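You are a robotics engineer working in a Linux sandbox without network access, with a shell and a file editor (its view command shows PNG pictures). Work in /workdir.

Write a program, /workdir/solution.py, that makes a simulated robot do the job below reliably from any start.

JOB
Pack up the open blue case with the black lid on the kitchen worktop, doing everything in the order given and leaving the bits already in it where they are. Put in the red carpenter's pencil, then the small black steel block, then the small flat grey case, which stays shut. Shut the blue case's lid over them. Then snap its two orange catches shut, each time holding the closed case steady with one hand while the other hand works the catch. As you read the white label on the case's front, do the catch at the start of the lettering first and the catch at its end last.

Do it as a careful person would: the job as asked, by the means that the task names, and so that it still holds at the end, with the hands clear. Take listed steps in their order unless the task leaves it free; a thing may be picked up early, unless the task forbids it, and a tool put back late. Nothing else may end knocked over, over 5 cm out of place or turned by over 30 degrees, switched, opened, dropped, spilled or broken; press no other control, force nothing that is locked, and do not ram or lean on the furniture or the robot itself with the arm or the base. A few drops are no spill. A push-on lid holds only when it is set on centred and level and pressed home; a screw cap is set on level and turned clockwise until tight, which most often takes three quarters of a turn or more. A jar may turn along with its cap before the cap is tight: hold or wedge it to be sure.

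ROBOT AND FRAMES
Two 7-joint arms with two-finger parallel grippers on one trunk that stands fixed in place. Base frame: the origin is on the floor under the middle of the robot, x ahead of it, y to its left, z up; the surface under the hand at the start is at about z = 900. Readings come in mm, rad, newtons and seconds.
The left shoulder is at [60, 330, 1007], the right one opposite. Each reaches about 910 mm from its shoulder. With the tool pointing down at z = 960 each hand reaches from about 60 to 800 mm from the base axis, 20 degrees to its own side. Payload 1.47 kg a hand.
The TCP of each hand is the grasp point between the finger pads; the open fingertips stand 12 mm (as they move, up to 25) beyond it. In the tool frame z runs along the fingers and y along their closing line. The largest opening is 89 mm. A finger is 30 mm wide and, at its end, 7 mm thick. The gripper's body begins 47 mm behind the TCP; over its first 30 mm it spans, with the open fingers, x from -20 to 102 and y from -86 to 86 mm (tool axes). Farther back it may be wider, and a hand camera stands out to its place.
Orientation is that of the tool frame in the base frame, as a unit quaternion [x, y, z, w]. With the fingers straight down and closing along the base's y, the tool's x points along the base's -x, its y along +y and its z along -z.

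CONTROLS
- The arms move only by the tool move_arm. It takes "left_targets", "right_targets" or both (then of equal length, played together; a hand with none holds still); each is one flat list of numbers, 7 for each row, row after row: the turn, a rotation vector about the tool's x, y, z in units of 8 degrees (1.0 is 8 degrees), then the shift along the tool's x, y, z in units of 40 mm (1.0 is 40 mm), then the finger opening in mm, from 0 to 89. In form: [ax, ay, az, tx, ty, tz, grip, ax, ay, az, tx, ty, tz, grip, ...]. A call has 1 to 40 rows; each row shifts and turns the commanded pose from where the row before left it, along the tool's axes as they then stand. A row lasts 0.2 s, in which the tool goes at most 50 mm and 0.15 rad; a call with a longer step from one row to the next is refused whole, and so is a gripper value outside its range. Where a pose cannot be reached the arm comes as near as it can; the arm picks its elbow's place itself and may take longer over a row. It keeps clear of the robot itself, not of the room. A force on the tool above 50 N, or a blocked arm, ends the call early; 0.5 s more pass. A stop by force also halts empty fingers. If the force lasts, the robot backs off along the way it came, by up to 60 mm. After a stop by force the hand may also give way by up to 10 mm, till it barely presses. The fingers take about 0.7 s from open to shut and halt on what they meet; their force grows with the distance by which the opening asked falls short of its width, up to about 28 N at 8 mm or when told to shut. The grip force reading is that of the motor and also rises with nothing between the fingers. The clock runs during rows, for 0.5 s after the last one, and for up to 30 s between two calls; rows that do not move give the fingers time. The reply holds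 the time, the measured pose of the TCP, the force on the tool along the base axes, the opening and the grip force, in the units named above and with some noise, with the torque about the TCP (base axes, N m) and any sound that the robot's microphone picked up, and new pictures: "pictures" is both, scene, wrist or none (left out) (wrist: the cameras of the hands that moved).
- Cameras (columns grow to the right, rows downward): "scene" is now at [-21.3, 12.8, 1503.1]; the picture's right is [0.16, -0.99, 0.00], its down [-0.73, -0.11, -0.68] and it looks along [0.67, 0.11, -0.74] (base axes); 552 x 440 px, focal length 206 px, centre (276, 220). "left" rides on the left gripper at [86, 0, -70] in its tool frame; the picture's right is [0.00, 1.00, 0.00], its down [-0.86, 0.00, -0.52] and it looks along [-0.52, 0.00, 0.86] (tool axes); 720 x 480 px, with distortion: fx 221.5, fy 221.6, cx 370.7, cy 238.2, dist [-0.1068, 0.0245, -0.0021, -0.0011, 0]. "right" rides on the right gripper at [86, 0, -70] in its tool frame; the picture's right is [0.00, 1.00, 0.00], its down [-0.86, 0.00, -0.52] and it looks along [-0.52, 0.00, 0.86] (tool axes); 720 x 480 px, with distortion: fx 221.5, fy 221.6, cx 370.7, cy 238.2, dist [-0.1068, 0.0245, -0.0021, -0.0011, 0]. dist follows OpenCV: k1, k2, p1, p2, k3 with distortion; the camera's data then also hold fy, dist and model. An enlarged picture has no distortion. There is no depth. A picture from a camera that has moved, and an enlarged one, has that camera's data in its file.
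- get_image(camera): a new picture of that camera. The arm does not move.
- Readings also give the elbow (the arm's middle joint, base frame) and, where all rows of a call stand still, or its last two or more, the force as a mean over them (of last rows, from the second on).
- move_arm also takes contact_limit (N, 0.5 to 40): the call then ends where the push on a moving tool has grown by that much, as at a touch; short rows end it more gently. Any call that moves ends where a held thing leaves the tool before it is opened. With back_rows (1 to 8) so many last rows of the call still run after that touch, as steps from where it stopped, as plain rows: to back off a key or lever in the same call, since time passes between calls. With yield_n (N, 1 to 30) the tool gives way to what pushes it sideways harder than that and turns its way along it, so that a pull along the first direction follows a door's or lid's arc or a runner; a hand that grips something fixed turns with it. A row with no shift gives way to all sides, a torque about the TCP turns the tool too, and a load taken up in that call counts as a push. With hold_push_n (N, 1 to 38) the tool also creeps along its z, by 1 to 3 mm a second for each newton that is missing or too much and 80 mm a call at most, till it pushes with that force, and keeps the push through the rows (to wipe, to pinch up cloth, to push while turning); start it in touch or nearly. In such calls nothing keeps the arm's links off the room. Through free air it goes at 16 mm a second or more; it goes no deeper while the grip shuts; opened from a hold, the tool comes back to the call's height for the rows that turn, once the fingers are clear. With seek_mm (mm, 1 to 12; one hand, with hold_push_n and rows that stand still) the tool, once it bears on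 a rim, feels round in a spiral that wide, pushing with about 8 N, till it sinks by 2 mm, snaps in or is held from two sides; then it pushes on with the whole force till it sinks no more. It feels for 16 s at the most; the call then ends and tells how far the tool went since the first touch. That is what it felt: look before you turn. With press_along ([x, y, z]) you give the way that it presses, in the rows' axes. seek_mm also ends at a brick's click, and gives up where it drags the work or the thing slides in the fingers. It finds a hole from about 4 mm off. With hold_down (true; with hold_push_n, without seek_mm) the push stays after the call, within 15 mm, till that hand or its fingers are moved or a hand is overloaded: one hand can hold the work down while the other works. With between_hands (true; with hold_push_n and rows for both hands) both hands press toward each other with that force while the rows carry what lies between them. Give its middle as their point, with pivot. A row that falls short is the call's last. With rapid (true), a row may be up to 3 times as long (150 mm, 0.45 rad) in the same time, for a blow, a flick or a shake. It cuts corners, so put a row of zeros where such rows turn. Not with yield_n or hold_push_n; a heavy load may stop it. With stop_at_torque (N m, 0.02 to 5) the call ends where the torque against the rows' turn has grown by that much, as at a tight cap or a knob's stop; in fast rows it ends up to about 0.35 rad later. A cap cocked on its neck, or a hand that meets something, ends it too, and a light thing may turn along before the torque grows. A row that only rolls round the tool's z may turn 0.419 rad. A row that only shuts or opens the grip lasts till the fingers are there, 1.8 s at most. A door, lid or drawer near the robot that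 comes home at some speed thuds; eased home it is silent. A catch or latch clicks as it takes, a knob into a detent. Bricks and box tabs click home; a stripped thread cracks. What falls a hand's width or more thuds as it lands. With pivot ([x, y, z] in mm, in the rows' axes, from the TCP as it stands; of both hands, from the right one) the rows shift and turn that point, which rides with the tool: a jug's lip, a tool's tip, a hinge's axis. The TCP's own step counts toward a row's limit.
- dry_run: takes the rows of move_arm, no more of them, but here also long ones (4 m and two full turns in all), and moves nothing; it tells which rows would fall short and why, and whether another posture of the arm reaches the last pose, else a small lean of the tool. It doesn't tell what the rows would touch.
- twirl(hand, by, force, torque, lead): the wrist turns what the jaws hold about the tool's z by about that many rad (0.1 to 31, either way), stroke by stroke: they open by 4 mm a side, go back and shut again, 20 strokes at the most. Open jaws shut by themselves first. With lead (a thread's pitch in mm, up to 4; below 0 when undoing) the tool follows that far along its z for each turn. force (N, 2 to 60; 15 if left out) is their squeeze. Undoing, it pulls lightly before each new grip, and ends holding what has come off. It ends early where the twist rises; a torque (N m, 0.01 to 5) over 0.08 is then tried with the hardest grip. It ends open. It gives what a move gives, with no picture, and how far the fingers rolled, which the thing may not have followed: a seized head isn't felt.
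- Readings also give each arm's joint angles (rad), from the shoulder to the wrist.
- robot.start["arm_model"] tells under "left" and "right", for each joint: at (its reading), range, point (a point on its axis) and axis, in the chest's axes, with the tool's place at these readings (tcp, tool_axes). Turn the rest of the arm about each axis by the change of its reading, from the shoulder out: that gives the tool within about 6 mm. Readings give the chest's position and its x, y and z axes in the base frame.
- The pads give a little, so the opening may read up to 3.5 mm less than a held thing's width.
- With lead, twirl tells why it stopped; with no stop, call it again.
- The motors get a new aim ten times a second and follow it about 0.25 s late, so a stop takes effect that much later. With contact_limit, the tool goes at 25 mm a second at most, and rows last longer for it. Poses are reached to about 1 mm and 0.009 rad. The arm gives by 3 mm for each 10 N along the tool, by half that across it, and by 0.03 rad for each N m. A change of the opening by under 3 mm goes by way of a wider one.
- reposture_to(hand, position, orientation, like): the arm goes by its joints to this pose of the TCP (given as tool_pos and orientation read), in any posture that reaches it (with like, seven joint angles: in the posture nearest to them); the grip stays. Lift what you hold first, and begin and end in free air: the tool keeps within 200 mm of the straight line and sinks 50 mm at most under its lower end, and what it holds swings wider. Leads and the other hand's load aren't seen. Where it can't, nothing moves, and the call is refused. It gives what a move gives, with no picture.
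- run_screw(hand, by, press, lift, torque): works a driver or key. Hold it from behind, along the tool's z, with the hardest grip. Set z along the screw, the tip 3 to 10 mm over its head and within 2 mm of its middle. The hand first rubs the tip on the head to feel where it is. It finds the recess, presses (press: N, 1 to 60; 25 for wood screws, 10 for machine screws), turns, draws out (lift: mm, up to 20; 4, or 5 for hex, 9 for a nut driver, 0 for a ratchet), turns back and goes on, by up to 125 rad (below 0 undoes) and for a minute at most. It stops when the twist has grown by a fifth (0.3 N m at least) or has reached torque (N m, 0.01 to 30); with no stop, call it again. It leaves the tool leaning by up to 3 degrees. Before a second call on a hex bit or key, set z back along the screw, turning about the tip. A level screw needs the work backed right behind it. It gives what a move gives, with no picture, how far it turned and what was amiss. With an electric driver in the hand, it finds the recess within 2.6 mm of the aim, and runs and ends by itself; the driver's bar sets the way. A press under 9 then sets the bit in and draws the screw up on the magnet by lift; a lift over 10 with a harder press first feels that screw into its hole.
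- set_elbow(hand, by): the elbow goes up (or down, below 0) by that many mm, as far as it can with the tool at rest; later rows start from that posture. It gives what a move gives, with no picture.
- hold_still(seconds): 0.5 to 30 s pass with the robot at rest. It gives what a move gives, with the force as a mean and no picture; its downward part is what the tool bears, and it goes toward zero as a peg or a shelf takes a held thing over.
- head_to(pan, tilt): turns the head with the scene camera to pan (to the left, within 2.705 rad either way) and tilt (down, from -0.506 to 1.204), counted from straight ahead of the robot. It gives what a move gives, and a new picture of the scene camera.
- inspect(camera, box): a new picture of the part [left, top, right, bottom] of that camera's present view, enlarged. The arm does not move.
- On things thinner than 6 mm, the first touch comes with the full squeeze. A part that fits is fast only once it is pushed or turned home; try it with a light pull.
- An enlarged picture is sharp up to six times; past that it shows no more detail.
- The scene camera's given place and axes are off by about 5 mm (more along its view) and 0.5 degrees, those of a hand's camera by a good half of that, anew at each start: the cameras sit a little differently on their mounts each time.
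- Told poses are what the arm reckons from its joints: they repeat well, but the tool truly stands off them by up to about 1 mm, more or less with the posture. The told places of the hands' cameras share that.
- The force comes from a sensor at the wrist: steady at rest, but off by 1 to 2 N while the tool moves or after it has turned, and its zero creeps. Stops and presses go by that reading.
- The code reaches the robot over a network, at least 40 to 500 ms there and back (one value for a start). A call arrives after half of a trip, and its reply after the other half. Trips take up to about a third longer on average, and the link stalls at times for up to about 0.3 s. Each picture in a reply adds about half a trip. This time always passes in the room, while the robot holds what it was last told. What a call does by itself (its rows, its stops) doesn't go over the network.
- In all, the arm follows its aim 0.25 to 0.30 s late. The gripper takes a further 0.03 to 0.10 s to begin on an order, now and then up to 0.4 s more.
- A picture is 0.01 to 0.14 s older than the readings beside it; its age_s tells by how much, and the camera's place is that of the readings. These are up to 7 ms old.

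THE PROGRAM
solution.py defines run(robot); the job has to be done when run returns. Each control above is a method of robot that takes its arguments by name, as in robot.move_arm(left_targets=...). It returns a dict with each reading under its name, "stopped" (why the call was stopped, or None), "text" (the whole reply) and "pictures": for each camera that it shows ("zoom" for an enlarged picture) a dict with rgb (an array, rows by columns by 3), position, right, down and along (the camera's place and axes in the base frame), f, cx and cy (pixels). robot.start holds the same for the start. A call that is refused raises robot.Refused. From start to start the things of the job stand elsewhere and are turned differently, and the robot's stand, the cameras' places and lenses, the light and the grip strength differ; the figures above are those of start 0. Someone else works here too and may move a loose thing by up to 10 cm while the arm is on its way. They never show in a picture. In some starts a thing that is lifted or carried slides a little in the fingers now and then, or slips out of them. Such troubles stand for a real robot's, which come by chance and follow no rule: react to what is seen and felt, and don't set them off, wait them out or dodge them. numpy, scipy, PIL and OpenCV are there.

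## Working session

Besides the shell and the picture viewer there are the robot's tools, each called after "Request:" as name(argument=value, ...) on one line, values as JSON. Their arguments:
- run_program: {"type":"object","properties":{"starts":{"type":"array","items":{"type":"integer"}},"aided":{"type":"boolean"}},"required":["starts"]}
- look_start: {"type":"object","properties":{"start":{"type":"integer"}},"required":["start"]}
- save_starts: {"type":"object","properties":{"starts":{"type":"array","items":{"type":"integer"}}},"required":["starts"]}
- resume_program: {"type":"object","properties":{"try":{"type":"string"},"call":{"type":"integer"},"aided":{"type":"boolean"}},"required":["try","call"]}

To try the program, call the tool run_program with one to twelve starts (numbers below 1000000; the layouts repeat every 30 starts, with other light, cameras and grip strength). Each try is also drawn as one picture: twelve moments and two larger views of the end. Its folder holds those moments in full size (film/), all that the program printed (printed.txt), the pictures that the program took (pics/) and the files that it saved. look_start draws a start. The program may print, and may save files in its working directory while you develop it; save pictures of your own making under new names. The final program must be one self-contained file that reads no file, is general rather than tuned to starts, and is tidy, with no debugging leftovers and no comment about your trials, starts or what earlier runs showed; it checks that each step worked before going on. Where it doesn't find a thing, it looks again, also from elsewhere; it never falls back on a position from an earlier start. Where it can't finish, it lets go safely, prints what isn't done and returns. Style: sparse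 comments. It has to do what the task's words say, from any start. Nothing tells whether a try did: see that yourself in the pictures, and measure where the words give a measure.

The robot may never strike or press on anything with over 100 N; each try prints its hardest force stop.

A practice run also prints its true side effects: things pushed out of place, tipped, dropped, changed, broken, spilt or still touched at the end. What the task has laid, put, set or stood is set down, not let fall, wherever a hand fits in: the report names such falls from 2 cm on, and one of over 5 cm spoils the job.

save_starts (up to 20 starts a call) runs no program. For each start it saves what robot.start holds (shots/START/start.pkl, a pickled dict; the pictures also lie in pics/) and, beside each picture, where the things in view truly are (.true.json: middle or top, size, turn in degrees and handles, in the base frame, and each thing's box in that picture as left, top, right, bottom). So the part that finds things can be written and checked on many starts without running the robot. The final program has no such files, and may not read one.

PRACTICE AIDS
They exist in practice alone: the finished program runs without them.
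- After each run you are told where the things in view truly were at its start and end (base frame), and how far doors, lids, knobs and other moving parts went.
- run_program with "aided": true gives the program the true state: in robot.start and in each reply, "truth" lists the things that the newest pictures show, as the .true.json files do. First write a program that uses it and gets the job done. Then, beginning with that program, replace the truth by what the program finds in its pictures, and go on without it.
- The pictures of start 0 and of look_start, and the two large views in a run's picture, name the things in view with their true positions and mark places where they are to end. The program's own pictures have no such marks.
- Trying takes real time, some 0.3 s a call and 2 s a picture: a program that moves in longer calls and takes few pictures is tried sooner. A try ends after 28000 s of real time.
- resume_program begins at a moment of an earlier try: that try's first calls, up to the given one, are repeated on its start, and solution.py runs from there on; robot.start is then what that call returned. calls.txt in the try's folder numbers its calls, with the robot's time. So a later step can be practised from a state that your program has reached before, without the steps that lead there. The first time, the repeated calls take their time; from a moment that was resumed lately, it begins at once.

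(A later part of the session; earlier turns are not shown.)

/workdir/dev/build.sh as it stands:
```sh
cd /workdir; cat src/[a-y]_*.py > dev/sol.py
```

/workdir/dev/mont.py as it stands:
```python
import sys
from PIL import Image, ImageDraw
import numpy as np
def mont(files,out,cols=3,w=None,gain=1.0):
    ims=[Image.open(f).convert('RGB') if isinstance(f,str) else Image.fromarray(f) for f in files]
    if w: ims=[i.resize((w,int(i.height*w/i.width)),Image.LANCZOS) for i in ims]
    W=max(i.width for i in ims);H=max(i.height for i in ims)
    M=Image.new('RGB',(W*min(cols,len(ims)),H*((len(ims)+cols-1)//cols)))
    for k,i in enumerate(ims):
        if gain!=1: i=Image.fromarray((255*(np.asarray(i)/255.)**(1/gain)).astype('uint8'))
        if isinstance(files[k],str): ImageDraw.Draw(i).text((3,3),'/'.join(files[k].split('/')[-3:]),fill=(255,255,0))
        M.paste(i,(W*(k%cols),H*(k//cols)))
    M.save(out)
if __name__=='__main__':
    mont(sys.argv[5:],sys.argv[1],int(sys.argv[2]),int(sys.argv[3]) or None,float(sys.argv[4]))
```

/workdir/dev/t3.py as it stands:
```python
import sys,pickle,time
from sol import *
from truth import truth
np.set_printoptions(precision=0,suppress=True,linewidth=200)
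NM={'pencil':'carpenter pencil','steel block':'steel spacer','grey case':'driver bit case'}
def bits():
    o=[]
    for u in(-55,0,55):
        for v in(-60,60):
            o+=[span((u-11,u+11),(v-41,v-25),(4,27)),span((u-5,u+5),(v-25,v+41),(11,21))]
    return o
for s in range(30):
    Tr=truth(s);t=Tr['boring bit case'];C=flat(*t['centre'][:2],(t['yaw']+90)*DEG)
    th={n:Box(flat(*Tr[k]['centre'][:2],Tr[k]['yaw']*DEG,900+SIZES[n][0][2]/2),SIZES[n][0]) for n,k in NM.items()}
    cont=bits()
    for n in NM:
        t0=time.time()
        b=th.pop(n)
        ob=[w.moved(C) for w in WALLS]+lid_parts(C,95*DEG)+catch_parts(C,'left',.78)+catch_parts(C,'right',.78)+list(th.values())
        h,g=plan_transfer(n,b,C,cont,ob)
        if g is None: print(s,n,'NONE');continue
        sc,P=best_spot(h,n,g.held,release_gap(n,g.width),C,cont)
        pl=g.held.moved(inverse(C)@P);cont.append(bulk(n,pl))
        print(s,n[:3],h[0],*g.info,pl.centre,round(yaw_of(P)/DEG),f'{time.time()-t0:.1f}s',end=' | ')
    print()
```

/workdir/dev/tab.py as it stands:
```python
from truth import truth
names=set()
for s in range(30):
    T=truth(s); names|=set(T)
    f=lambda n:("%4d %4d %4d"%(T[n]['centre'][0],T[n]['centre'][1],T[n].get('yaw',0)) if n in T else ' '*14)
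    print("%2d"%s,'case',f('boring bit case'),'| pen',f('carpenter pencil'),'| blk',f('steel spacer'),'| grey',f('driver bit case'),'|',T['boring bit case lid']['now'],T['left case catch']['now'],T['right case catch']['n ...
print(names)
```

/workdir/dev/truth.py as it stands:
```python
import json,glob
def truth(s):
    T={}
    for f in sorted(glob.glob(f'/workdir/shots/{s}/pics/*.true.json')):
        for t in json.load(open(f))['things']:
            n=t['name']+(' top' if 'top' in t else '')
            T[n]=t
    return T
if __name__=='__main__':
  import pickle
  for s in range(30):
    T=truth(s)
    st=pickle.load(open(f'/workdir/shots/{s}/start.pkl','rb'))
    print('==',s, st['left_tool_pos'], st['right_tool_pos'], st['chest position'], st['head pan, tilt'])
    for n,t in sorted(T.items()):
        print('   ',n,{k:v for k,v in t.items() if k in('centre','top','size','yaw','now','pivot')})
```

```bash
cd /workdir/dev && python3 tab.py && sh build.sh && python3 t3.py; cat ../shots/0/pics/000_scene.true.json | head -c 5000
```

```text
 0 case  540  102  -90 | pen  325  335   93 | blk  475 -271  170 | grey  532 -122   97 | 95.0 45.0 45.0 glove  643 -199 clamp           900.0
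 1 case  455    7  -93 | pen  616  377  -13 | blk  446 -367   22 | grey  480 -220  -90 | 95.0 45.0 45.0 glove           clamp  599  338 900.0
 2 case  603   62  -91 | pen  417  170  -68 | blk  355 -100  -57 | grey  600 -183  -90 | 95.0 45.0 45.0 glove           clamp  649  338 900.0
 3 case  658   50  -90 | pen  458  313  -42 | blk  455 -405   46 | grey  623 -231   75 | 95.0 45.0 45.0 glove  693 -199 clamp           900.0
 4 case  540  -96  -90 | pen  684  214  -13 | blk  431 -479 -162 | grey  503 -374   94 | 95.0 45.0 45.0 glove  643 -199 clamp  599  338 900.0
 5 case  472    0  -90 | pen  403  272  164 | blk  444 -371  -19 | grey  482 -270  -90 | 95.0 45.0 45.0 glove  693 -249 clamp           900.0
 6 case  536  -91  -90 | pen  458  292 -115 | blk  319 -182 -156 | grey  550 -374  -90 | 95.0 45.0 45.0 glove  643 -199 clamp  599  338 900.0
 7 case  491   50  -90 | pen  570  364  -28 | blk  435 -152   -1 | grey  499 -328  -77 | 95.0 45.0 45.0 glove           clamp           900.0
 8 case  512 -107  -93 | pen  586  331   49 | blk  361 -257  -66 | grey  532 -375 -102 | 95.0 45.0 45.0 glove  643 -199 clamp  599  338 900.0
 9 case  693  -27  -84 | pen  577  269   14 | blk  509 -350  118 | grey  654 -332  113 | 95.0 45.0 45.0 glove           clamp           900.0
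10 case  640 -135  -90 | pen  707  164  152 | blk  450 -485  105 | grey  629 -416 -106 | 95.0 45.0 45.0 glove           clamp           900.0
11 case  590  -57  -90 | pen  481  286  -41 | blk  692 -296  122 | grey  619 -279  -86 | 95.0 45.0 45.0 glove           clamp           900.0
12 case  498   50  -90 | pen  536  337  148 | blk  472 -287 -121 | grey  481 -179   61 | 95.0 45.0 45.0 glove           clamp           900.0
13 case  454   50  -90 | pen  597  342   -2 | blk  563 -256   54 | grey  423 -296   73 | 95.0 45.0 45.0 glove  643 -199 clamp  599  338 900.0
14 case  540   12  -90 | pen  662  259 -176 | blk  470 -204  -32 | grey  563 -325  -80 | 95.0 45.0 45.0 glove  643 -199 clamp  599  338 900.0
15 case  407    0  -90 | pen  565  170 -106 | blk  495 -222   38 | grey  385 -292   67 | 95.0 45.0 45.0 glove  643 -249 clamp  599  288 900.0
16 case  656  100  -90 | pen  654  289    7 | blk  503  -83  -28 | grey  652 -231  111 | 95.0 45.0 45.0 glove  643 -149 clamp           900.0
17 case  509    0  -90 | pen  640  231  -41 | blk  379 -449 -156 | grey  472 -300   95 | 95.0 45.0 45.0 glove           clamp  649  288 900.0
18 case  540  -74  -90 | pen  615  307 -166 | blk  398 -388   42 | grey  567 -330  -97 | 95.0 45.0 45.0 glove           clamp  599  338 900.0
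19 case  620   50  -90 | pen  631  340   30 | blk  608 -369  -54 | grey  623 -198  107 | 95.0 45.0 45.0 glove  693 -199 clamp  649  338 900.0
20 case  465   50  -90 | pen  610  344  105 | blk  382 -279  -98 | grey  487 -220  -64 | 95.0 45.0 45.0 glove  643 -199 clamp  599  338 900.0
21 case  480  122  -88 | pen  488  395  102 | blk  485 -278   65 | grey  496 -149  -87 | 95.0 45.0 45.0 glove           clamp           900.0
22 case  640  158  -90 | pen  411  339   52 | blk  405  -48  -35 | grey  636 -204  -59 | 95.0 45.0 45.0 glove           clamp           900.0
23 case  440  100  -90 | pen  454  407  112 | blk  548 -105  131 | grey  449 -199 -113 | 95.0 45.0 45.0 glove  693 -149 clamp  649  388 900.0
24 case  606  100  -90 | pen  394  380   -3 | blk  506 -304  112 | grey  611 -214  -92 | 95.0 45.0 45.0 glove  643 -149 clamp  599  388 900.0
25 case  478   50  -90 | pen  470  364 -154 | blk  579 -243   17 | grey  465 -235  105 | 95.0 45.0 45.0 glove           clamp           900.0
26 case  563  -25  -91 | pen  600  422  151 | blk  441 -246  108 | grey  542 -283   72 | 95.0 45.0 45.0 glove  643 -148 clamp  599  388 900.0
27 case  537   13  -83 | pen  310  275 -130 | blk  342 -403   -6 | grey  496 -297  110 | 95.0 45.0 45.0 glove           clamp  599  288 900.0
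28 case  640 -144  -90 | pen  795   75 -179 | blk  549 -505 -166 | grey  640 -523 -122 | 95.0 45.0 45.0 glove           clamp           900.0
29 case  642   50  -90 | pen  440  122   75 | blk  545 -343 -105 | grey  640 -220 -119 | 95.0 45.0 45.0 glove  693 -199 clamp           900.0
{'boring bit case top', 'right case catch', 'clamp arm', 'steel spacer', 'work glove', 'left case catch', 'boring bit', 'boring bit case lid', 'driver bit case lid', 'boring bit case', 'driver bit case catch', 'driver bit case', 'screw clamp', 'clamp pad', 'carpenter pencil'}
0 pen l (0, 0, 0, 0, 20, 1) 79.1 4.6 0.8 [-28.  -4.   8.] 90 0.1s | 0 ste r (1, 0, 0, 0, 22, 2) 79.4 5.2 3.0 [   0. -120.   13.] 90 0.2s | 0 gre r (0, 0, 0, 0, 19, 12) 29.2 1.6 0.0 [-24. -34.  36.] 0 0.1s | 
1 pen l (0, 0, 0, 0, 20, 1) 97.0 4.6 0.8 [-28.  -4.   8.] 87 0.1s | 1 ste r (1, 0, 0, 0, 22, 2) 60.4 6.7 3.0 [  0. 120.  13.] 87 0.2s | 1 gre r (0, 0, 0, 0, 19, 12) 44.1 1.6 0.0 [-24. -34.  36.] -3 0.1s | 
2 pen l (2, 28, 0, 0, 20, 1) 11.2 4.5 6.5 [-28.  24.   8.] -91 0.4s | 2 ste r (1, 0, 0, 0, 22, 2) 21.1 7.3 3.0 [  -0. -120.   13.] 89 0.4s | 2 gre r (0, 0, 0, 0, 19, 12) 68.7 1.6 0.0 [-24. -34.  36.] -1 0.1s | 
3 pen l (0, 0, 0, 0, 20, 1) 47.5 4.6 0.8 [-28.  -4.   8.] 90 0.1s | 3 ste r (3, 0, 0, 0, 22, 2) 109.0 5.2 3.0 [  -0. -120.   13.] -90 0.4s | 3 gre r (0, -8, 0, 0, 19, 12) 45.6 1.5 1.6 [-38. -36.  36.] 0 0.2s | 
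4 pen l (0, 0, 0, 0, 20, 1) 68.1 4.6 0.8 [-28.  -4.   8.] 90 0.1s | 4 ste r (1, 0, 0, 0, 22, 2) 24.7 7.3 3.0 [  0. 120.  13.] -90 0.2s | 4 gre r (0, 0, 0, 0, 19, 12) 36.5 1.6 0.0 [-24. -34.  36.] 0 0.1s | 
5 pen l (2, 0, 0, 0, 20, 1) 51.5 4.6 0.8 [-28.  -4.   8.] -90 0.1s | 5 ste r (1, 0, 0, 0, 22, 2) 32.8 7.3 3.0 [  0. 120.  13.] 90 0.2s | 5 gre r (0, 0, 0, 0, 19, 12) 94.4 1.6 0.0 [-24. -34.  36.] 0 0.1s | 
6 pen l (0, 0, 0, 0, 20, 1) 130.3 4.6 0.8 [-28.  -4.   8.] 90 0.1s | 6 ste r (1, 0, 0, 0, 22, 2) 10.2 6.7 3.0 [  0. 120.  13.] 90 0.2s | 6 gre r (0, 0, 0, 0, 19, 12) 106.4 1.6 0.0 [-24. -34.  36.] 0 0.1s | 
7 pen l (0, 0, 0, 0, 20, 1) 90.6 4.6 0.8 [-28.  -4.   8.] 90 0.1s | 7 ste r (1, 0, 0, 0, 22, 2) 18.6 6.7 3.0 [  -0. -122.   13.] -90 0.1s | 7 gre r (0, 0, 0, 0, 19, 12) 186.3 1.6 0.0 [-24. -34.  36.] 0 0.1s | 
8 pen l (0, 0, 0, 0, 20, 1) 203.6 4.6 0.8 [-28.  -4.   8.] 87 0.1s | 8 ste r (1, 0, 16, 0, 22, 2) 12.3 5.2 7.0 [  6. 120.  13.] 87 0.2s | 8 gre r (0, 0, 0, 0, 19, 12) 83.2 1.6 0.0 [-24. -34.  36.] -3 0.1s | 
9 pen l (0, 0, 16, 0, 20, 1) 81.8 -8.9 31.7 [ 0. 62. 25.] 6 13.7s | 9 ste r (3, 0, 0, 0, 22, 2) 57.8 5.4 3.0 [-82. -18.  13.] 6 0.3s | 9 gre r (0, -8, 0, 0, 19, 12) 61.7 1.1 1.6 [-34. -34.  38.] 6 0.1s | 
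10 pen l (2, 0, 16, 0, 20, 1) 91.4 -8.9 31.7 [ 0. 62. 25.] 0 9.9s | 10 ste r (3, 0, 0, 0, 22, 2) 66.8 7.3 3.0 [-0.  0. 13.] -90 0.3s | 10 gre r (0, 0, 0, 0, 19, 12) 92.1 1.2 0.0 [-24. -34.  38.] 0 0.1s | 
11 pen l (0, 0, 0, 0, 20, 1) 115.1 4.6 0.8 [-28.  -4.   8.] 90 0.1s | 11 ste r (3, 0, 0, 0, 10, 2) 8.7 6.7 12.0 [   0. -122.   13.] 90 0.3s | 11 gre r (0, 0, 0, 0, 19, 12) 43.3 1.6 0.0 [-24. -34.  36.] 0 0.1s | 
12 pen l (2, 0, 0, 0, 20, 1) 63.5 4.6 0.8 [-28.  -4.   8.] -90 0.1s | 12 ste r (1, 0, 0, 0, 10, 2) 7.6 5.2 15.2 [   0. -120.   13.] 90 1.6s | 12 gre r (0, 0, 0, 0, 19, 12) 22.9 1.6 0.0 [-24. -34.  36.] 0 0.1s | 
13 pen l (0, 0, 0, 0, 20, 1) 32.7 4.6 0.8 [-28.  -4.   8.] 90 0.1s | 13 ste r (3, 0, 0, 0, 22, 2) 60.5 6.7 3.0 [  0. 120.  13.] 90 0.3s | 13 gre r (0, 0, 0, 0, 19, 12) 95.3 1.6 0.0 [-24. -34.  36.] 0 0.1s | 
14 pen l (2, 0, 0, 0, 20, 1) 24.6 4.6 0.8 [-28.  -4.   8.] -90 0.1s | 14 ste r (1, 0, 0, 0, 22, 2) 11.4 5.2 3.0 [-82.  70.  13.] 180 0.2s | 14 gre r (0, 0, 0, 0, 19, 12) 148.0 1.6 0.0 [-24. -34.  36.] 0 0.1s | 
15 pen l (2, 42, 0, -10, 20, 1) 16.0 4.5 19.4 [-28.  38.   8.] -90 2.7s | 15 ste r (1, 0, 0, 0, 22, 2) 12.9 6.7 3.0 [  -0. -120.   13.] 90 0.2s | 15 gre r (0, 0, 0, 0, 19, 12) 50.7 1.6 0.0 [-24. -34.  36.] 0 0.1s | 
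16 pen l (0, 0, 0, -20, 20, 1) 10.4 4.6 20.8 [-28.  -4.   8.] 90 1.1s | 16 ste r (1, 0, 8, 0, 22, 2) 16.1 3.1 8.8 [  -2. -118.   13.] 90 0.2s | 16 gre r (0, 0, 8, 0, 19, 12) 100.9 1.5 2.0 [-38. -36.  37.] 0 0.3s | 
17 pen l (0, 0, 0, 0, 20, 1) 16.8 4.6 0.8 [-28.  -4.   8.] 90 0.1s | 17 ste r (1, 0, 0, 0, 22, 2) 67.0 6.7 3.0 [  0. 120.  13.] 90 0.2s | 17 gre r (0, 0, 0, 0, 19, 12) 54.8 1.6 0.0 [-24. -34.  36.] 0 0.1s | 
18 pen l (2, 0, 0, 0, 20, 1) 151.1 4.6 0.8 [-28.  -4.   8.] -90 0.1s | 18 ste r (3, 0, 0, 0, 22, 2) 79.7 7.3 3.0 [ -0. 120.  13.] 90 0.3s | 18 gre r (0, 0, 0, 0, 19, 12) 74.4 1.6 0.0 [-24. -34.  36.] 0 0.1s | 
19 pen l (0, 0, 0, 0, 20, 1) 74.5 4.6 0.8 [-28.  -4.   8.] 90 0.1s | 19 ste r (1, 0, 0, 0, 22, 2) 63.8 5.2 3.0 [   0. -120.   13.] 90 0.3s | 19 gre r (0, 0, 0, 0, 19, 12) 22.9 1.6 0.0 [-24. -34.  36.] 0 0.1s | 
20 pen l (0, 0, 0, 0, 20, 1) 32.6 4.6 0.8 [-28.  -4.   8.] 90 0.1s | 20 ste r (1, 0, 0, 0, 22, 2) 51.4 7.3 3.0 [  0. 120.  13.] 90 0.3s | 20 gre r (0, 0, 0, 0, 19, 12) 74.4 1.6 0.0 [-24. -34.  36.] 0 0.1s | 
21 pen l (0, 0, 0, 0, 20, 1) 88.0 4.6 0.8 [-28.  -4.   8.] 92 0.1s | 21 ste r (3, 0, 0, 0, 22, 2) 31.3 4.8 3.3 [-82. -18.  13.] 2 0.3s | 21 gre r (0, 0, 0, 0, 19, 12) 94.9 1.2 0.0 [-24. -34.  38.] 2 0.1s | 
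22 pen l (0, 0, 0, 0, 20, 1) 37.9 4.6 0.8 [-28.  -4.   8.] 90 0.1s | 22 ste r (1, 0, 8, 0, 22, 2) 51.4 2.7 9.5 [-80. -24.  13.] 0 0.9s | 22 gre r (0, 0, 16, 0, 19, 12) 136.4 1.1 4.0 [-32. -34.  38.] 0 0.5s | 
23 pen l (0, 0, 0, 0, 20, 1) 112.1 4.6 0.8 [-28.  -4.   8.] 90 0.1s | 23 ste r (3, 0, 16, 0, 22, 2) 9.1 5.2 9.6 [  6. 120.  13.] 90 0.4s | 23 gre r (0, 0, 0, 0, 19, 12) 105.1 1.6 0.0 [-16. -34.  36.] 180 0.1s | 
24 pen l (0, 0, 0, 0, 20, 1) 104.9 4.6 0.8 [-28.  -4.   8.] 90 0.1s | 24 ste r (3, 0, 0, 0, 22, 2) 57.6 5.2 3.0 [   0. -120.   13.] -90 0.3s | 24 gre r (0, 0, 0, 0, 19, 12) 134.2 1.5 0.0 [-30. -34.  36.] 0 0.1s | 
25 pen l (2, 0, 0, 0, 20, 1) 96.5 4.6 0.8 [-28.  -4.   8.] -90 0.1s | 25 ste r (1, 0, 0, 0, 22, 2) 29.3 6.7 3.0 [  0. 120.  13.] 90 0.2s | 25 gre r (0, 0, 0, 0, 19, 12) 42.4 1.6 0.0 [-24. -34.  36.] 0 0.1s | 
26 pen l (2, 0, 0, 0, 20, 1) 207.9 4.6 0.8 [-28.  -4.   8.] -91 0.1s | 26 ste r (3, 0, 0, 0, 22, 2) 13.9 6.7 3.0 [   0. -122.   13.] 89 0.2s | 26 gre r (0, 0, 0, 0, 19, 12) 24.8 1.6 0.0 [-24. -34.  36.] -1 0.1s | 
27 pen l (0, 0, 0, 0, 20, 1) 90.0 4.6 0.8 [-28.  -4.   8.] 97 0.1s | 27 ste r (1, 0, 0, 0, 22, 2) 88.5 7.3 3.0 [ -2. 120.  13.] -83 0.2s | 27 gre r (0, 0, 0, 0, 19, 12) 57.3 1.6 0.0 [-24. -34.  36.] 7 0.1s | 
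28 pen l (2, 0, 24, -10, 20, 1) 8.4 -8.9 48.5 [-0. 70. 25.] 0 3.7s | 28 ste r (1, 0, 0, 0, 22, 2) 15.5 7.3 3.0 [ 0. -0. 13.] 90 0.2s | 28 gre r (0, 0, 0, 0, 19, 12) 165.8 1.2 0.0 [-24. -34.  38.] 0 0.1s | 
29 pen l (2, 14, 0, 0, 20, 1) 9.6 4.6 4.8 [-28.  10.   8.] -90 0.4s | 29 ste r (1, 0, 0, 0, 22, 2) 47.9 6.7 3.0 [   0. -120.   13.] 90 0.3s | 29 gre r (0, 0, 0, 0, 19, 12) 72.6 1.5 0.0 [-32. -34.  36.] 0 0.1s | 
{"time_s": 0.0, "things": [{"name": "carpenter pencil", "centre": [325.0, 335.0, 904.0], "size": [170.0, 13.0, 8.0], "yaw": 93.0, "tilt": 0, "foot_top_z": [900.0, 908.0], "box": [173, 250, 222, 258]}, {"name": "boring bit case", "top": [540.0, 102.0, 905.0], "size": [270.0, 190.0], "yaw": -90.0}, {"name": "steel spacer", "centre": [475.0, -271.0, 909.0], "size": [35.0, 20.0, 18.0], "yaw": 170.0, "tilt": 0, "foot_top_z": [900.0, 918.0], "box": [372, 236, 379, 247]}, {"name": "driver bit case", "centre": [532.0, -122.0, 911.0], "size": [110.0, 70.0, 23.0], "yaw": 97.0, "tilt": 0, "foot_top_z": [900.0, 923.0], "box": [317, 217, 350, 233]}, {"name": "boring bit case lid", "centre": [662.0, 102.0, 1085.0], "handles": [[673.0, 102.0, 1205.0]], "moves": "turns", "axis": [0.0, 1.0, 0.0], "pivot": [650.0, 102.0, 974.0], "now": 95.0, "shut_open": [0.0, 105.0], "box": [238, 123, 326, 189]}, {"name": "boring bit case", "centre": [540.0, 102.0, 935.0], "size": [300.0, 220.0, 70.0], "yaw": -90.0, "tilt": 0, "foot_top_z": [900.0, 970.0], "box": [227, 183, 316, 244]}, {"name": "left case catch", "centre": [408.0, 198.0, 966.0], "handles": [[398.0, 198.0, 972.0]], "moves": "turns", "axis": [0.0, -1.0, 0.0], "pivot": [425.0, 198.0, 948.0], "now": 45.0, "shut_open": [0.0, 80.0], "box": [234, 224, 247, 231]}, {"name": "right case catch", "centre": [408.0, 6.0, 966.0], "handles": [[398.0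, 6.0, 972.0]], "moves": "turns", "axis": [0.0, -1.0, 0.0], "pivot": [425.0, 6.0, 948.0], "now": 45.0, "shut_open": [0.0, 80.0], "box": [292, 231, 303, 239]}, {"name": "work glove", "centre": [643.0, -199.0, 1463.0], "corners": [[672.0, -299.0, 1461.0], [683.0, -111.0, 1457.0], [603.0, -117.0, 1468.0], [609.0, -302.0, 1457.0]], "top_z": 1480.0, "box": [457, 12, 488, 31]}, {"name": "driver bit case lid", "centre": [532.0, -122.0, 929.0], "handles": [[560.0, -83.0, 930.0]], "moves": "turns", "axis": [0.13, -0.99, 0.0], "pivot": [497.0, -127.0, 926.0], "now": -0.0, "shut_open": [0.0, 105.0], "box": [318, 213, 350, 229]}]}
```

View /workdir/runs/008_start0/film.png

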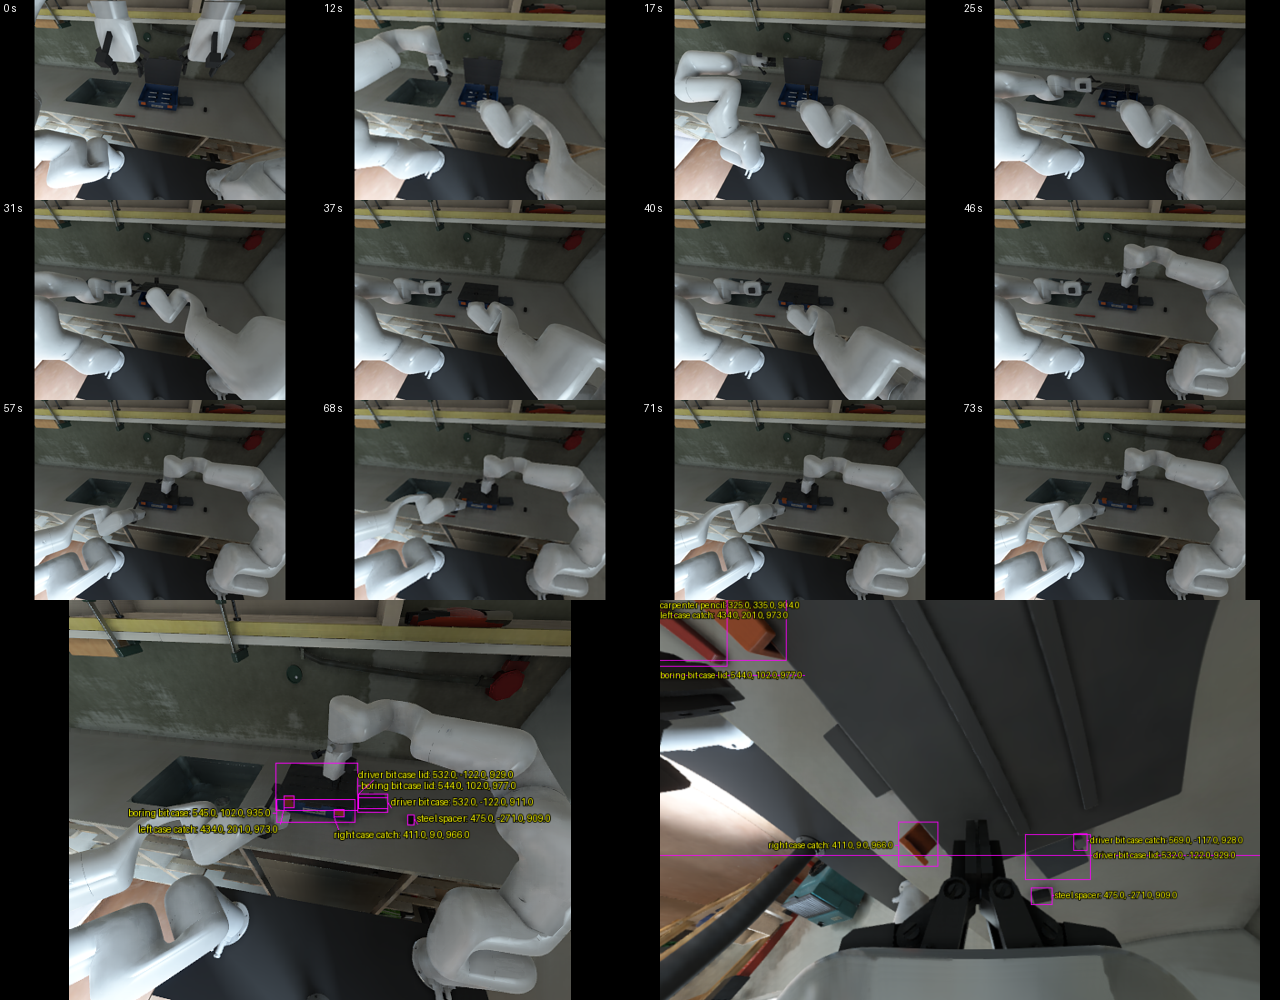

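View /workdir/start0/pics/000_left.png

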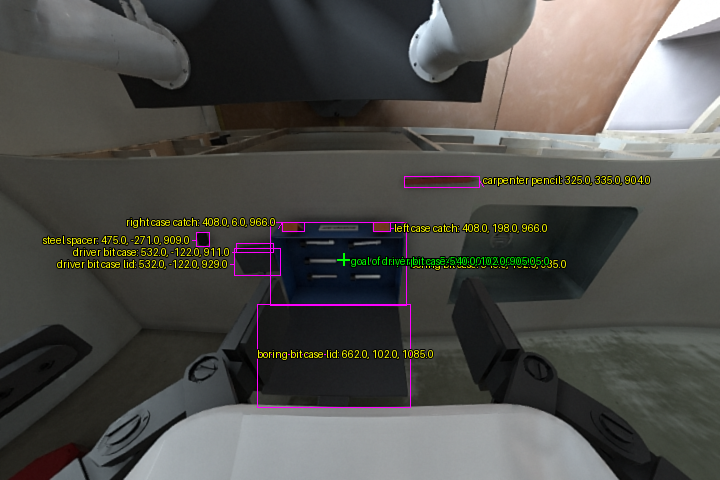

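```bash
cd /workdir && for r in 004 005 006 007 008; do echo == $r; ls runs/${r}_start0 runs/${r}_start0/pics | tr '\n' ' ' | sed 's/[0-9a-z_]*\.json//g' | cut -c1-900; echo; done; cat runs/008_start0/printed.txt | cut -c1-260 | head -120
```

```text
== 004
runs/004_start0: a.pkl a2.pkl b.pkl c.pkl calls.txt d.pkl e.pkl f.pkl film film.png g.pkl h.pkl i.pkl j.pkl k.pkl pics printed.txt solution.py  runs/004_start0/pics:  000_left.png  000_right.png  000_scene.png  001_zoom.png  002_zoom.png  003_left.png  003_scene.png  004_zoom.png  005_zoom.png  006_left.png  006_scene.png  007_zoom.png  009_left.png  009_scene.png  010_zoom.png  011_right.png  011_scene.png  012_zoom.png  013_zoom.png 

== 005
runs/005_start0: X.pkl Y.pkl calls.txt film film.png head.pkl pics printed.txt solution.py x0.pkl x25.pkl x45.pkl x76.pkl x89.pkl y0.pkl y89.pkl  runs/005_start0/pics:  000_left.png  000_right.png  000_scene.png  003_scene.png  006_zoom.png  009_zoom.png  011_zoom.png  013_zoom.png  016_zoom.png  017_zoom.png  021_zoom.png  023_zoom.png  024_zoom.png 

== 006
runs/006_start0: X.pkl Y.pkl calls.txt film film.png head.pkl pics printed.txt solution.py x0.pkl x25.pkl x45.pkl x76.pkl x89.pkl y0.pkl y89.pkl  runs/006_start0/pics:  000_left.png  000_right.png  000_scene.png  002_scene.png  007_zoom.png  009_zoom.png  012_zoom.png  014_zoom.png  016_zoom.png  018_zoom.png  022_zoom.png  024_zoom.png  025_zoom.png 

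== 007
runs/007_start0: calls.txt film film.png pics printed.txt side.pkl solution.py  runs/007_start0/pics:  000_left.png  000_right.png  000_scene.png  004_left.png  004_scene.png  005_left.png  005_scene.png  006_scene.png  008_scene.png  010_scene.png  012_scene.png  014_scene.png  016_scene.png  018_scene.png  020_scene.png  022_left.png  022_scene.png 

== 008
runs/008_start0: calls.txt catch.pkl catch2.pkl film film.png front.pkl pics printed.txt shut.pkl side.pkl solution.py tab.pkl tab2.pkl top.pkl top2.pkl  runs/008_start0/pics:  000_left.png  000_right.png  000_scene.png  001_right.png  005_left.png  005_scene.png  006_left.png  006_scene.png  007_left.png  007_scene.png  008_right.png  009_right.png  009_scene.png  010_left.png  010_scene.png  011_left.png  011_scene.png  012_right.png  012_scene.png  013_right.png  013_scene.png  014_right.png  014_scene.png  015_right.png  015_scene.png  020_left.png  020_scene.png  021_left.png  022_left.png  024_left.png  025_left.png  026_left.png  027_left.png  028_left.png  030_left.png  031_left.png  032_left.png  032_scene.png  033_right.png  033_scene.png 

right t 6.5 at [329.8, 30.9, 1079.6] want [ 330   30 1080] F [0.1, -0.3, 0.2] gap 0.0 q [0.086, -0.756, 0.892, 2.414, 0.028, 0.663, 0.806] el [-120.0, -303.9, 1242.8]
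left t 11.7 at [450.1, 330.9, 1129.5] want [ 450  330 1130] F [-0.8, 0.7, 0.3] gap 88.8 q [0.284, -0.284, -0.234, 1.859, -0.068, 1.562, -0.112] el [32.0, 351.0, 1303.0]
left t 17.1 at [645.7, 316.6, 1163.3] want [ 645.1  317.1 1163.4] F [0.2, 0.6, -1.2] gap 88.8 q [0.159, 0.333, -0.691, 1.662, 1.576, 1.742, 1.278] el [197.8, 342.1, 1271.2]
left t 19.1 at [668.2, 252.5, 1153.3] want [ 668.7  252.  1153.1] F [-0.1, 0.6, -0.2] gap 88.8 q [0.258, 0.321, -0.628, 1.684, 1.602, 1.578, 1.276] el [196.0, 325.9, 1272.0]
    [(' case lid', 95.0, [662.0, 102.0, 1085.0]), ('ase catch', 45.0, [408.0, 198.0, 966.0]), ('ase catch', 45.0, [408.0, 6.0, 966.0])] []
left t 25.3 at [495.3, 252.0, 1066.2] want [ 495.6  252.  1066.6] F [-0.7, 1.0, -1.2] gap 36.0 q [0.271, -0.192, -0.625, 2.405, 1.372, 1.403, -0.161] el [55.1, 363.1, 1302.9]
    [(' case lid', 26.8, [552.0, 102.0, 1026.0]), ('ase catch', 45.0, [408.0, 198.0, 966.0]), ('ase catch', 45.0, [408.0, 6.0, 966.0])] []
right t 26.7 at [362.4, 100.7, 1044.4] want [ 363.   100.1 1044.4] F [0.1, -0.1, 0.1] gap 0.0 q [-0.276, -0.583, 1.258, 2.234, -0.075, 0.571, 0.958] el [-68.9, -242.0, 1259.8]
right t 29.0 at [413.9, 98.9, 1055.6] want [ 413.   100.1 1054.4] F [0.6, -0.7, 0.3] gap 0.0 q [-0.452, -0.503, 1.333, 2.161, -0.124, 0.522, 0.918] el [-35.0, -227.1, 1269.9]
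    [(' case lid', 26.9, [552.0, 102.0, 1027.0]), ('ase catch', 45.0, [408.0, 198.0, 966.0]), ('ase catch', 45.0, [408.0, 6.0, 966.0])] []
left t 31.0 at [484.3, 252.5, 1044.8] want [ 484.2  252.  1044.2] F [-0.3, 0.5, 0.1] gap 35.5 q [0.264, -0.173, -0.639, 2.445, 1.365, 1.421, -0.363] el [60.0, 363.2, 1303.0]
    [(' case lid', 21.7, [548.0, 102.0, 1018.0]), ('ase catch', 45.0, [408.0, 198.0, 966.0]), ('ase catch', 45.0, [408.0, 6.0, 966.0])] []
left t 33.0 at [460.6, 317.8, 1054.8] want [ 460.7  317.1 1054.6] F [-0.8, 0.5, 0.2] gap 49.6 q [0.225, -0.178, -0.803, 2.4, 1.215, 1.562, -0.349] el [53.0, 369.9, 1302.0]
    [(' case lid', 21.7, [548.0, 102.0, 1018.0]), ('ase catch', 45.1, [408.0, 198.0, 966.0]), ('ase catch', 45.1, [408.0, 6.0, 966.0])] []
right t 36.8 at [395.4, 100.2, 979.8] want [395.8 100.1 980.1] F [0.3, -0.5, -0.4] gap 0.0 q [-0.539, -0.555, 1.494, 2.297, -0.112, 0.356, 1.014] el [-43.1, -208.0, 1258.0]
    [(' case lid', 2.6, [539.0, 102.0, 982.0]), ('ase catch', 45.1, [408.0, 198.0, 966.0]), ('ase catch', 45.1, [408.0, 6.0, 966.0])] []
right t 39.8 at [395.5, 100.6, 953.2] want [395.2 100.1 953. ] F [0.5, -0.7, 0.5] gap 0.0 q [-0.614, -0.593, 1.587, 2.32, -0.103, 0.298, 1.052] el [-44.1, -192.0, 1248.9]
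    [(' case lid', -0.0, [539.0, 102.0, 977.0]), ('ase catch', 45.1, [408.0, 198.0, 966.0]), ('ase catch', 45.1, [408.0, 6.0, 966.0])] []
right t 42.8 at [335.8, 99.7, 1022.8] want [ 335.2  100.1 1023. ] F [0.8, -0.5, 0.5] gap 0.0 q [-0.204, -0.623, 1.258, 2.306, -0.056, 0.545, 1.016] el [-85.0, -249.1, 1254.1]
    [(' case lid', -0.0, [539.0, 102.0, 977.0]), ('ase catch', 45.1, [408.0, 198.0, 966.0]), ('ase catch', 45.1, [408.0, 6.0, 966.0])] []
right t 45.6 at [489.0, 33.1, 1060.9] want [ 490.   32. 1060.] F [-0.2, -0.4, 0.6] gap 0.0 q [0.031, 0.426, 0.901, 1.375, -0.337, 1.499, -0.138] el [209.1, -283.8, 1260.0]
right t 47.0 at [490.6, 31.8, 1015.7] want [ 490.   32. 1015.] F [-0.1, -0.2, 0.6] gap 0.0 q [-0.005, 0.421, 0.89, 1.515, -0.33, 1.365, -0.136] el [210.1, -290.0, 1261.0]
STOPPED stopped in row 7 (right hand): the force on the tool changed by as much as was asked; the commanded pose now lies on the row's line, as far along as the tool got
right t 49.1 at [490.5, 31.7, 1006.9] want [490.  32. 995.] F [-0.1, -0.1, 0.5] gap 0.0 q [-0.007, 0.422, 0.887, 1.538, -0.332, 1.34, -0.134] el [210.8, -290.0, 1261.2]
time_s: 50.8
left_tool_pos: [460.4, 317.0, 1055.0]
left_orientation: [0.712, 0.26, -0.004, 0.653]
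left_contact_force: [-0.7, 0.6, -0.1]
left_mean force: [-0.62, 0.56, -0.01]
left_torque: [0.07, 0.0, 0.01]
left_finger_gap: 49.6
left_gripper_force: 0.1
left_joint angles: [0.225, -0.176, -0.803, 2.4, 1.215, 1.564, -0.349]
left_elbow: [53.0, 369.9, 1302.0]
right_tool_pos: [490.4, 31.9, 1006.7]
right_orientation: [0.866, 0.5, 0.003, 0.002]
right_contact_force: [-6.0, -7.5, 25.4]
right_mean force: [-4.73, -5.84, 19.06]
right_still pressing with: 25
right_torque: [-0.31, 0.24, 0.01]
right_finger_gap: 0.0
right_gripper_force: 22.5
right_joint angles: [-0.005, 0.419, 0.885, 1.543, -0.335, 1.333, -0.133]
right_elbow: [209.9, -289.9, 1260.9]
right joints allow a turn about the tool's z of: [3.316, -3.316]
chest position: [-0.3, -0.2, 1007.1]
chest axes: [[1.0, 0.0, 0.0006], [0.0, 1.0, 0.0002], [-0.0006, -0.0002, 1.0]]
head pan, tilt: [0.157, 0.827]
left t 56.5 at [350.4, 202.4, 943.1] want [350.4 202.5 943.8] F [-0.5, 0.6, 1.0] gap 0.0 q [0.606, -1.086, -0.281, 3.156, -1.045, 0.45, 1.031] el [-125.2, 476.0, 1187.9]
left t 60.3 at [379.2, 203.2, 972.9] want [378.7 202.5 972. ] F [-0.6, 0.2, -1.0] gap 0.0 q [0.627, -0.974, -0.318, 3.03, -1.018, 0.44, 0.967] el [-104.0, 469.2, 1213.1]
    [(' case lid', -0.0, [540.0, 103.0, 977.0]), ('ase catch', 36.3, [412.0, 199.0, 969.0]), ('ase catch', 45.1, [409.0, 7.0, 966.0])] []
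left t 61.6 at [381.5, 202.0, 974.9] want [382.1 202.5 975.3] F [-0.6, -0.2, -0.3] gap 0.0 q [0.625, -0.958, -0.305, 3.018, -1.016, 0.44, 0.983] el [-102.1, 465.9, 1215.9]
    [(' case lid', -0.0, [540.0, 103.0, 977.0]), ('ase catch', 29.7, [414.0, 199.0, 970.0]), ('ase catch', 45.1, [409.0, 7.0, 966.0])] []
left t 62.9 at [386.2, 202.7, 978.3] want [386.  202.5 978. ] F [-0.6, 0.1, -0.7] gap 0.0 q [0.627, -0.942, -0.312, 3.0, -1.012, 0.436, 0.974] el [-99.1, 465.1, 1220.0]
    [(' case lid', -0.0, [540.0, 103.0, 977.0]), ('ase catch', 18.0, [419.0, 199.0, 972.0]), ('ase catch', 45.1, [409.0, 7.0, 966.0])] []
left t 64.2 at [390.7, 203.5, 980.5] want [390.3 202.5 979.9] F [0.0, 0.1, 0.2] gap 0.0 q [0.627, -0.925, -0.328, 2.988, -1.019, 0.422, 0.96] el [-95.0, 463.1, 1223.0]
    [(' case lid', -0.0, [540.0, 103.0, 977.0]), ('ase catch', 0.1, [427.0, 199.0, 973.0]), ('ase catch', 45.2, [409.0, 7.0, 966.0])] ['heard: click']
left t 65.3 at [392.1, 201.8, 980.0] want [392.6 202.5 980.6] F [0.2, -0.1, 0.0] gap 0.0 q [0.623, -0.908, -0.325, 2.981, -1.025, 0.41, 0.969] el [-92.9, 460.1, 1227.2]
    [(' case lid', -0.0, [540.0, 103.0, 977.0]), ('ase catch', 0.1, [427.0, 199.0, 973.0]), ('ase catch', 45.2, [409.0, 7.0, 966.0])] []
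left t 66.5 at [394.4, 202.4, 980.6] want [394.9 202.5 981.1] F [-1.5, 0.1, -1.0] gap 0.0 q [0.616, -0.897, -0.325, 2.976, -1.026, 0.401, 0.981] el [-91.9, 458.0, 1229.0]
    [(' case lid', -0.0, [540.0, 103.0, 977.0]), ('ase catch', -0.0, [427.0, 199.0, 973.0]), ('ase catch', 45.2, [409.0, 7.0, 966.0])] []
left t 67.6 at [396.7, 203.0, 981.7] want [397.2 202.5 981.4] F [-6.3, 1.0, -0.5] gap 0.0 q [0.623, -0.888, -0.333, 2.965, -1.023, 0.405, 0.96] el [-89.0, 458.0, 1229.9]
    [(' case lid', -0.0, [541.0, 103.0, 977.0]), ('ase catch', -0.0, [429.0, 200.0, 973.0]), ('ase catch', 45.2, [410.0, 8.0, 966.0])] []
left t 68.7 at [399.0, 203.0, 982.3] want [399.2 202.5 981.4] F [-8.5, 2.6, 2.0] gap 0.0 q [0.618, -0.873, -0.33, 2.958, -1.026, 0.396, 0.974] el [-87.1, 455.0, 1233.0]
    [(' case lid', -0.0, [543.0, 103.0, 977.0]), ('ase catch', -0.0, [431.0, 200.0, 973.0]), ('ase catch', 45.2, [410.0, 9.0, 966.0])] []
left t 69.8 at [401.5, 202.1, 981.8] want [401.2 202.5 981.4] F [-9.2, 3.5, 3.3] gap 0.0 q [0.611, -0.857, -0.33, 2.953, -1.038, 0.379, 0.981] el [-84.9, 452.2, 1235.8]
    [(' case lid', -0.0, [544.0, 102.0, 977.0]), ('ase catch', -0.0, [434.0, 201.0, 973.0]), ('ase catch', 45.2, [411.0, 9.0, 966.0])] []
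left t 71.3 at [358.3, 202.7, 979.5] want [357.2 202.5 981.4] F [0.3, 0.3, 0.1] gap 0.0 q [0.686, -1.133, -0.284, 3.074, -0.935, 0.576, 0.93] el [-120.0, 496.0, 1177.0]
    [(' case lid', -0.0, [544.0, 102.0, 977.0]), ('ase catch', -0.0, [434.0, 201.0, 973.0]), ('ase catch', 45.2, [411.0, 9.0, 966.0])] []
time_s: 71.3
left_tool_pos: [358.3, 202.7, 979.5]
left_orientation: [0.92, -0.083, 0.382, 0.032]
left_contact_force: [0.3, 0.3, 0.1]
left_torque: [-0.01, 0.05, -0.04]
left_finger_gap: 0.0
left_gripper_force: 22.7
left_joint angles: [0.686, -1.133, -0.284, 3.074, -0.935, 0.576, 0.93]
left_elbow: [-120.0, 496.0, 1177.0]
right_tool_pos: [493.9, 33.1, 1006.8]
right_orientation: [0.868, 0.496, 0.007, 0.004]
right_contact_force: [2.5, -2.4, 24.8]
right_still pressing with: 25
right_torque: [-0.36, 0.16, 0.04]
right_finger_gap: 0.0
right_gripper_force: 22.2
right_joint angles: [0.003, 0.422, 0.878, 1.538, -0.344, 1.328, -0.12]
right_elbow: [211.0, -289.1, 1259.9]
left joints allow a turn about the tool's z of: [4.189, -2.967]
chest position: [-0.3, -0.1, 1007.0]
chest axes: [[1.0, 0.0, 0.0004], [0.0, 1.0, 0.0001], [-0.0004, -0.0001, 1.0]]
head pan, tilt: [0.157, 0.827]
right t 72.7 at [487.4, 30.2, 1042.7] want [ 490.   32. 1060.] F [0.1, 0.0, -0.4] gap 0.0 q [0.014, 0.408, 0.885, 1.443, -0.305, 1.445, -0.154] el [206.1, -287.1, 1262.9]
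```

```bash
cd /workdir && P=runs/004_start0/pics; python3 dev/mont.py dev/m.png 3 640 1.4 $P/003_left.png $P/004_zoom.png $P/005_zoom.png $P/006_left.png $P/007_zoom.png $P/009_left.png $P/010_zoom.png $P/011_right.png $P/012_zoom.png; cat dev/kin.py
```

```text
def turn_about(axis, angle):
    x, y, z = axis
    K = np.array([[0, -z, y], [z, 0, -x], [-y, x, 0]])
    return np.eye(3) + np.sin(angle) * K + (1 - np.cos(angle)) * K @ K


class Arm:
    def __init__(self, start, hand):
        m = start["arm_model"][hand]
        C, c = np.array(start["chest axes"]).T, np.array(start["chest position"])
        self.at = np.array(m["at"])
        self.lo, self.hi = np.array(m["range"]).T
        self.point = np.array(m["point"]) @ C.T + c
        self.axis = np.array([unit(a) for a in m["axis"]]) @ C.T
        self.tcp = C @ m["tcp"] + c
        self.R = C @ np.array(m["tool_axes"]).T

    def fk(self, q):
        R, t = np.eye(3), np.zeros(3)
        pts, axes = np.zeros((7, 3)), np.zeros((7, 3))
        for i in range(7):
            pts[i], axes[i] = R @ self.point[i] + t, R @ self.axis[i]
            R = R @ turn_about(self.axis[i], q[i] - self.at[i])
            t = pts[i] - R @ self.point[i]
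        return R @ self.tcp + t, R @ self.R, pts, axes

    def ik(self, p, R, q, margin=0.1, iters=60):
        q = np.array(q, float)
        for i in range(iters):
            p0, R0, pts, axes = self.fk(q)
            e = np.r_[(p - p0) / 300, cv2.Rodrigues(R @ R0.T)[0].ravel()]
            if np.linalg.norm(e) < 1e-3:
                return q, True
            J = np.vstack([np.cross(axes, p0 - pts).T / 300, axes.T])
            dq = J.T @ np.linalg.solve(J @ J.T + 1e-3 * np.eye(6), e)
            q = np.clip(q + dq * min(1, 0.4 / np.abs(dq).max()), self.lo + margin, self.hi - margin)
        return q, False
```

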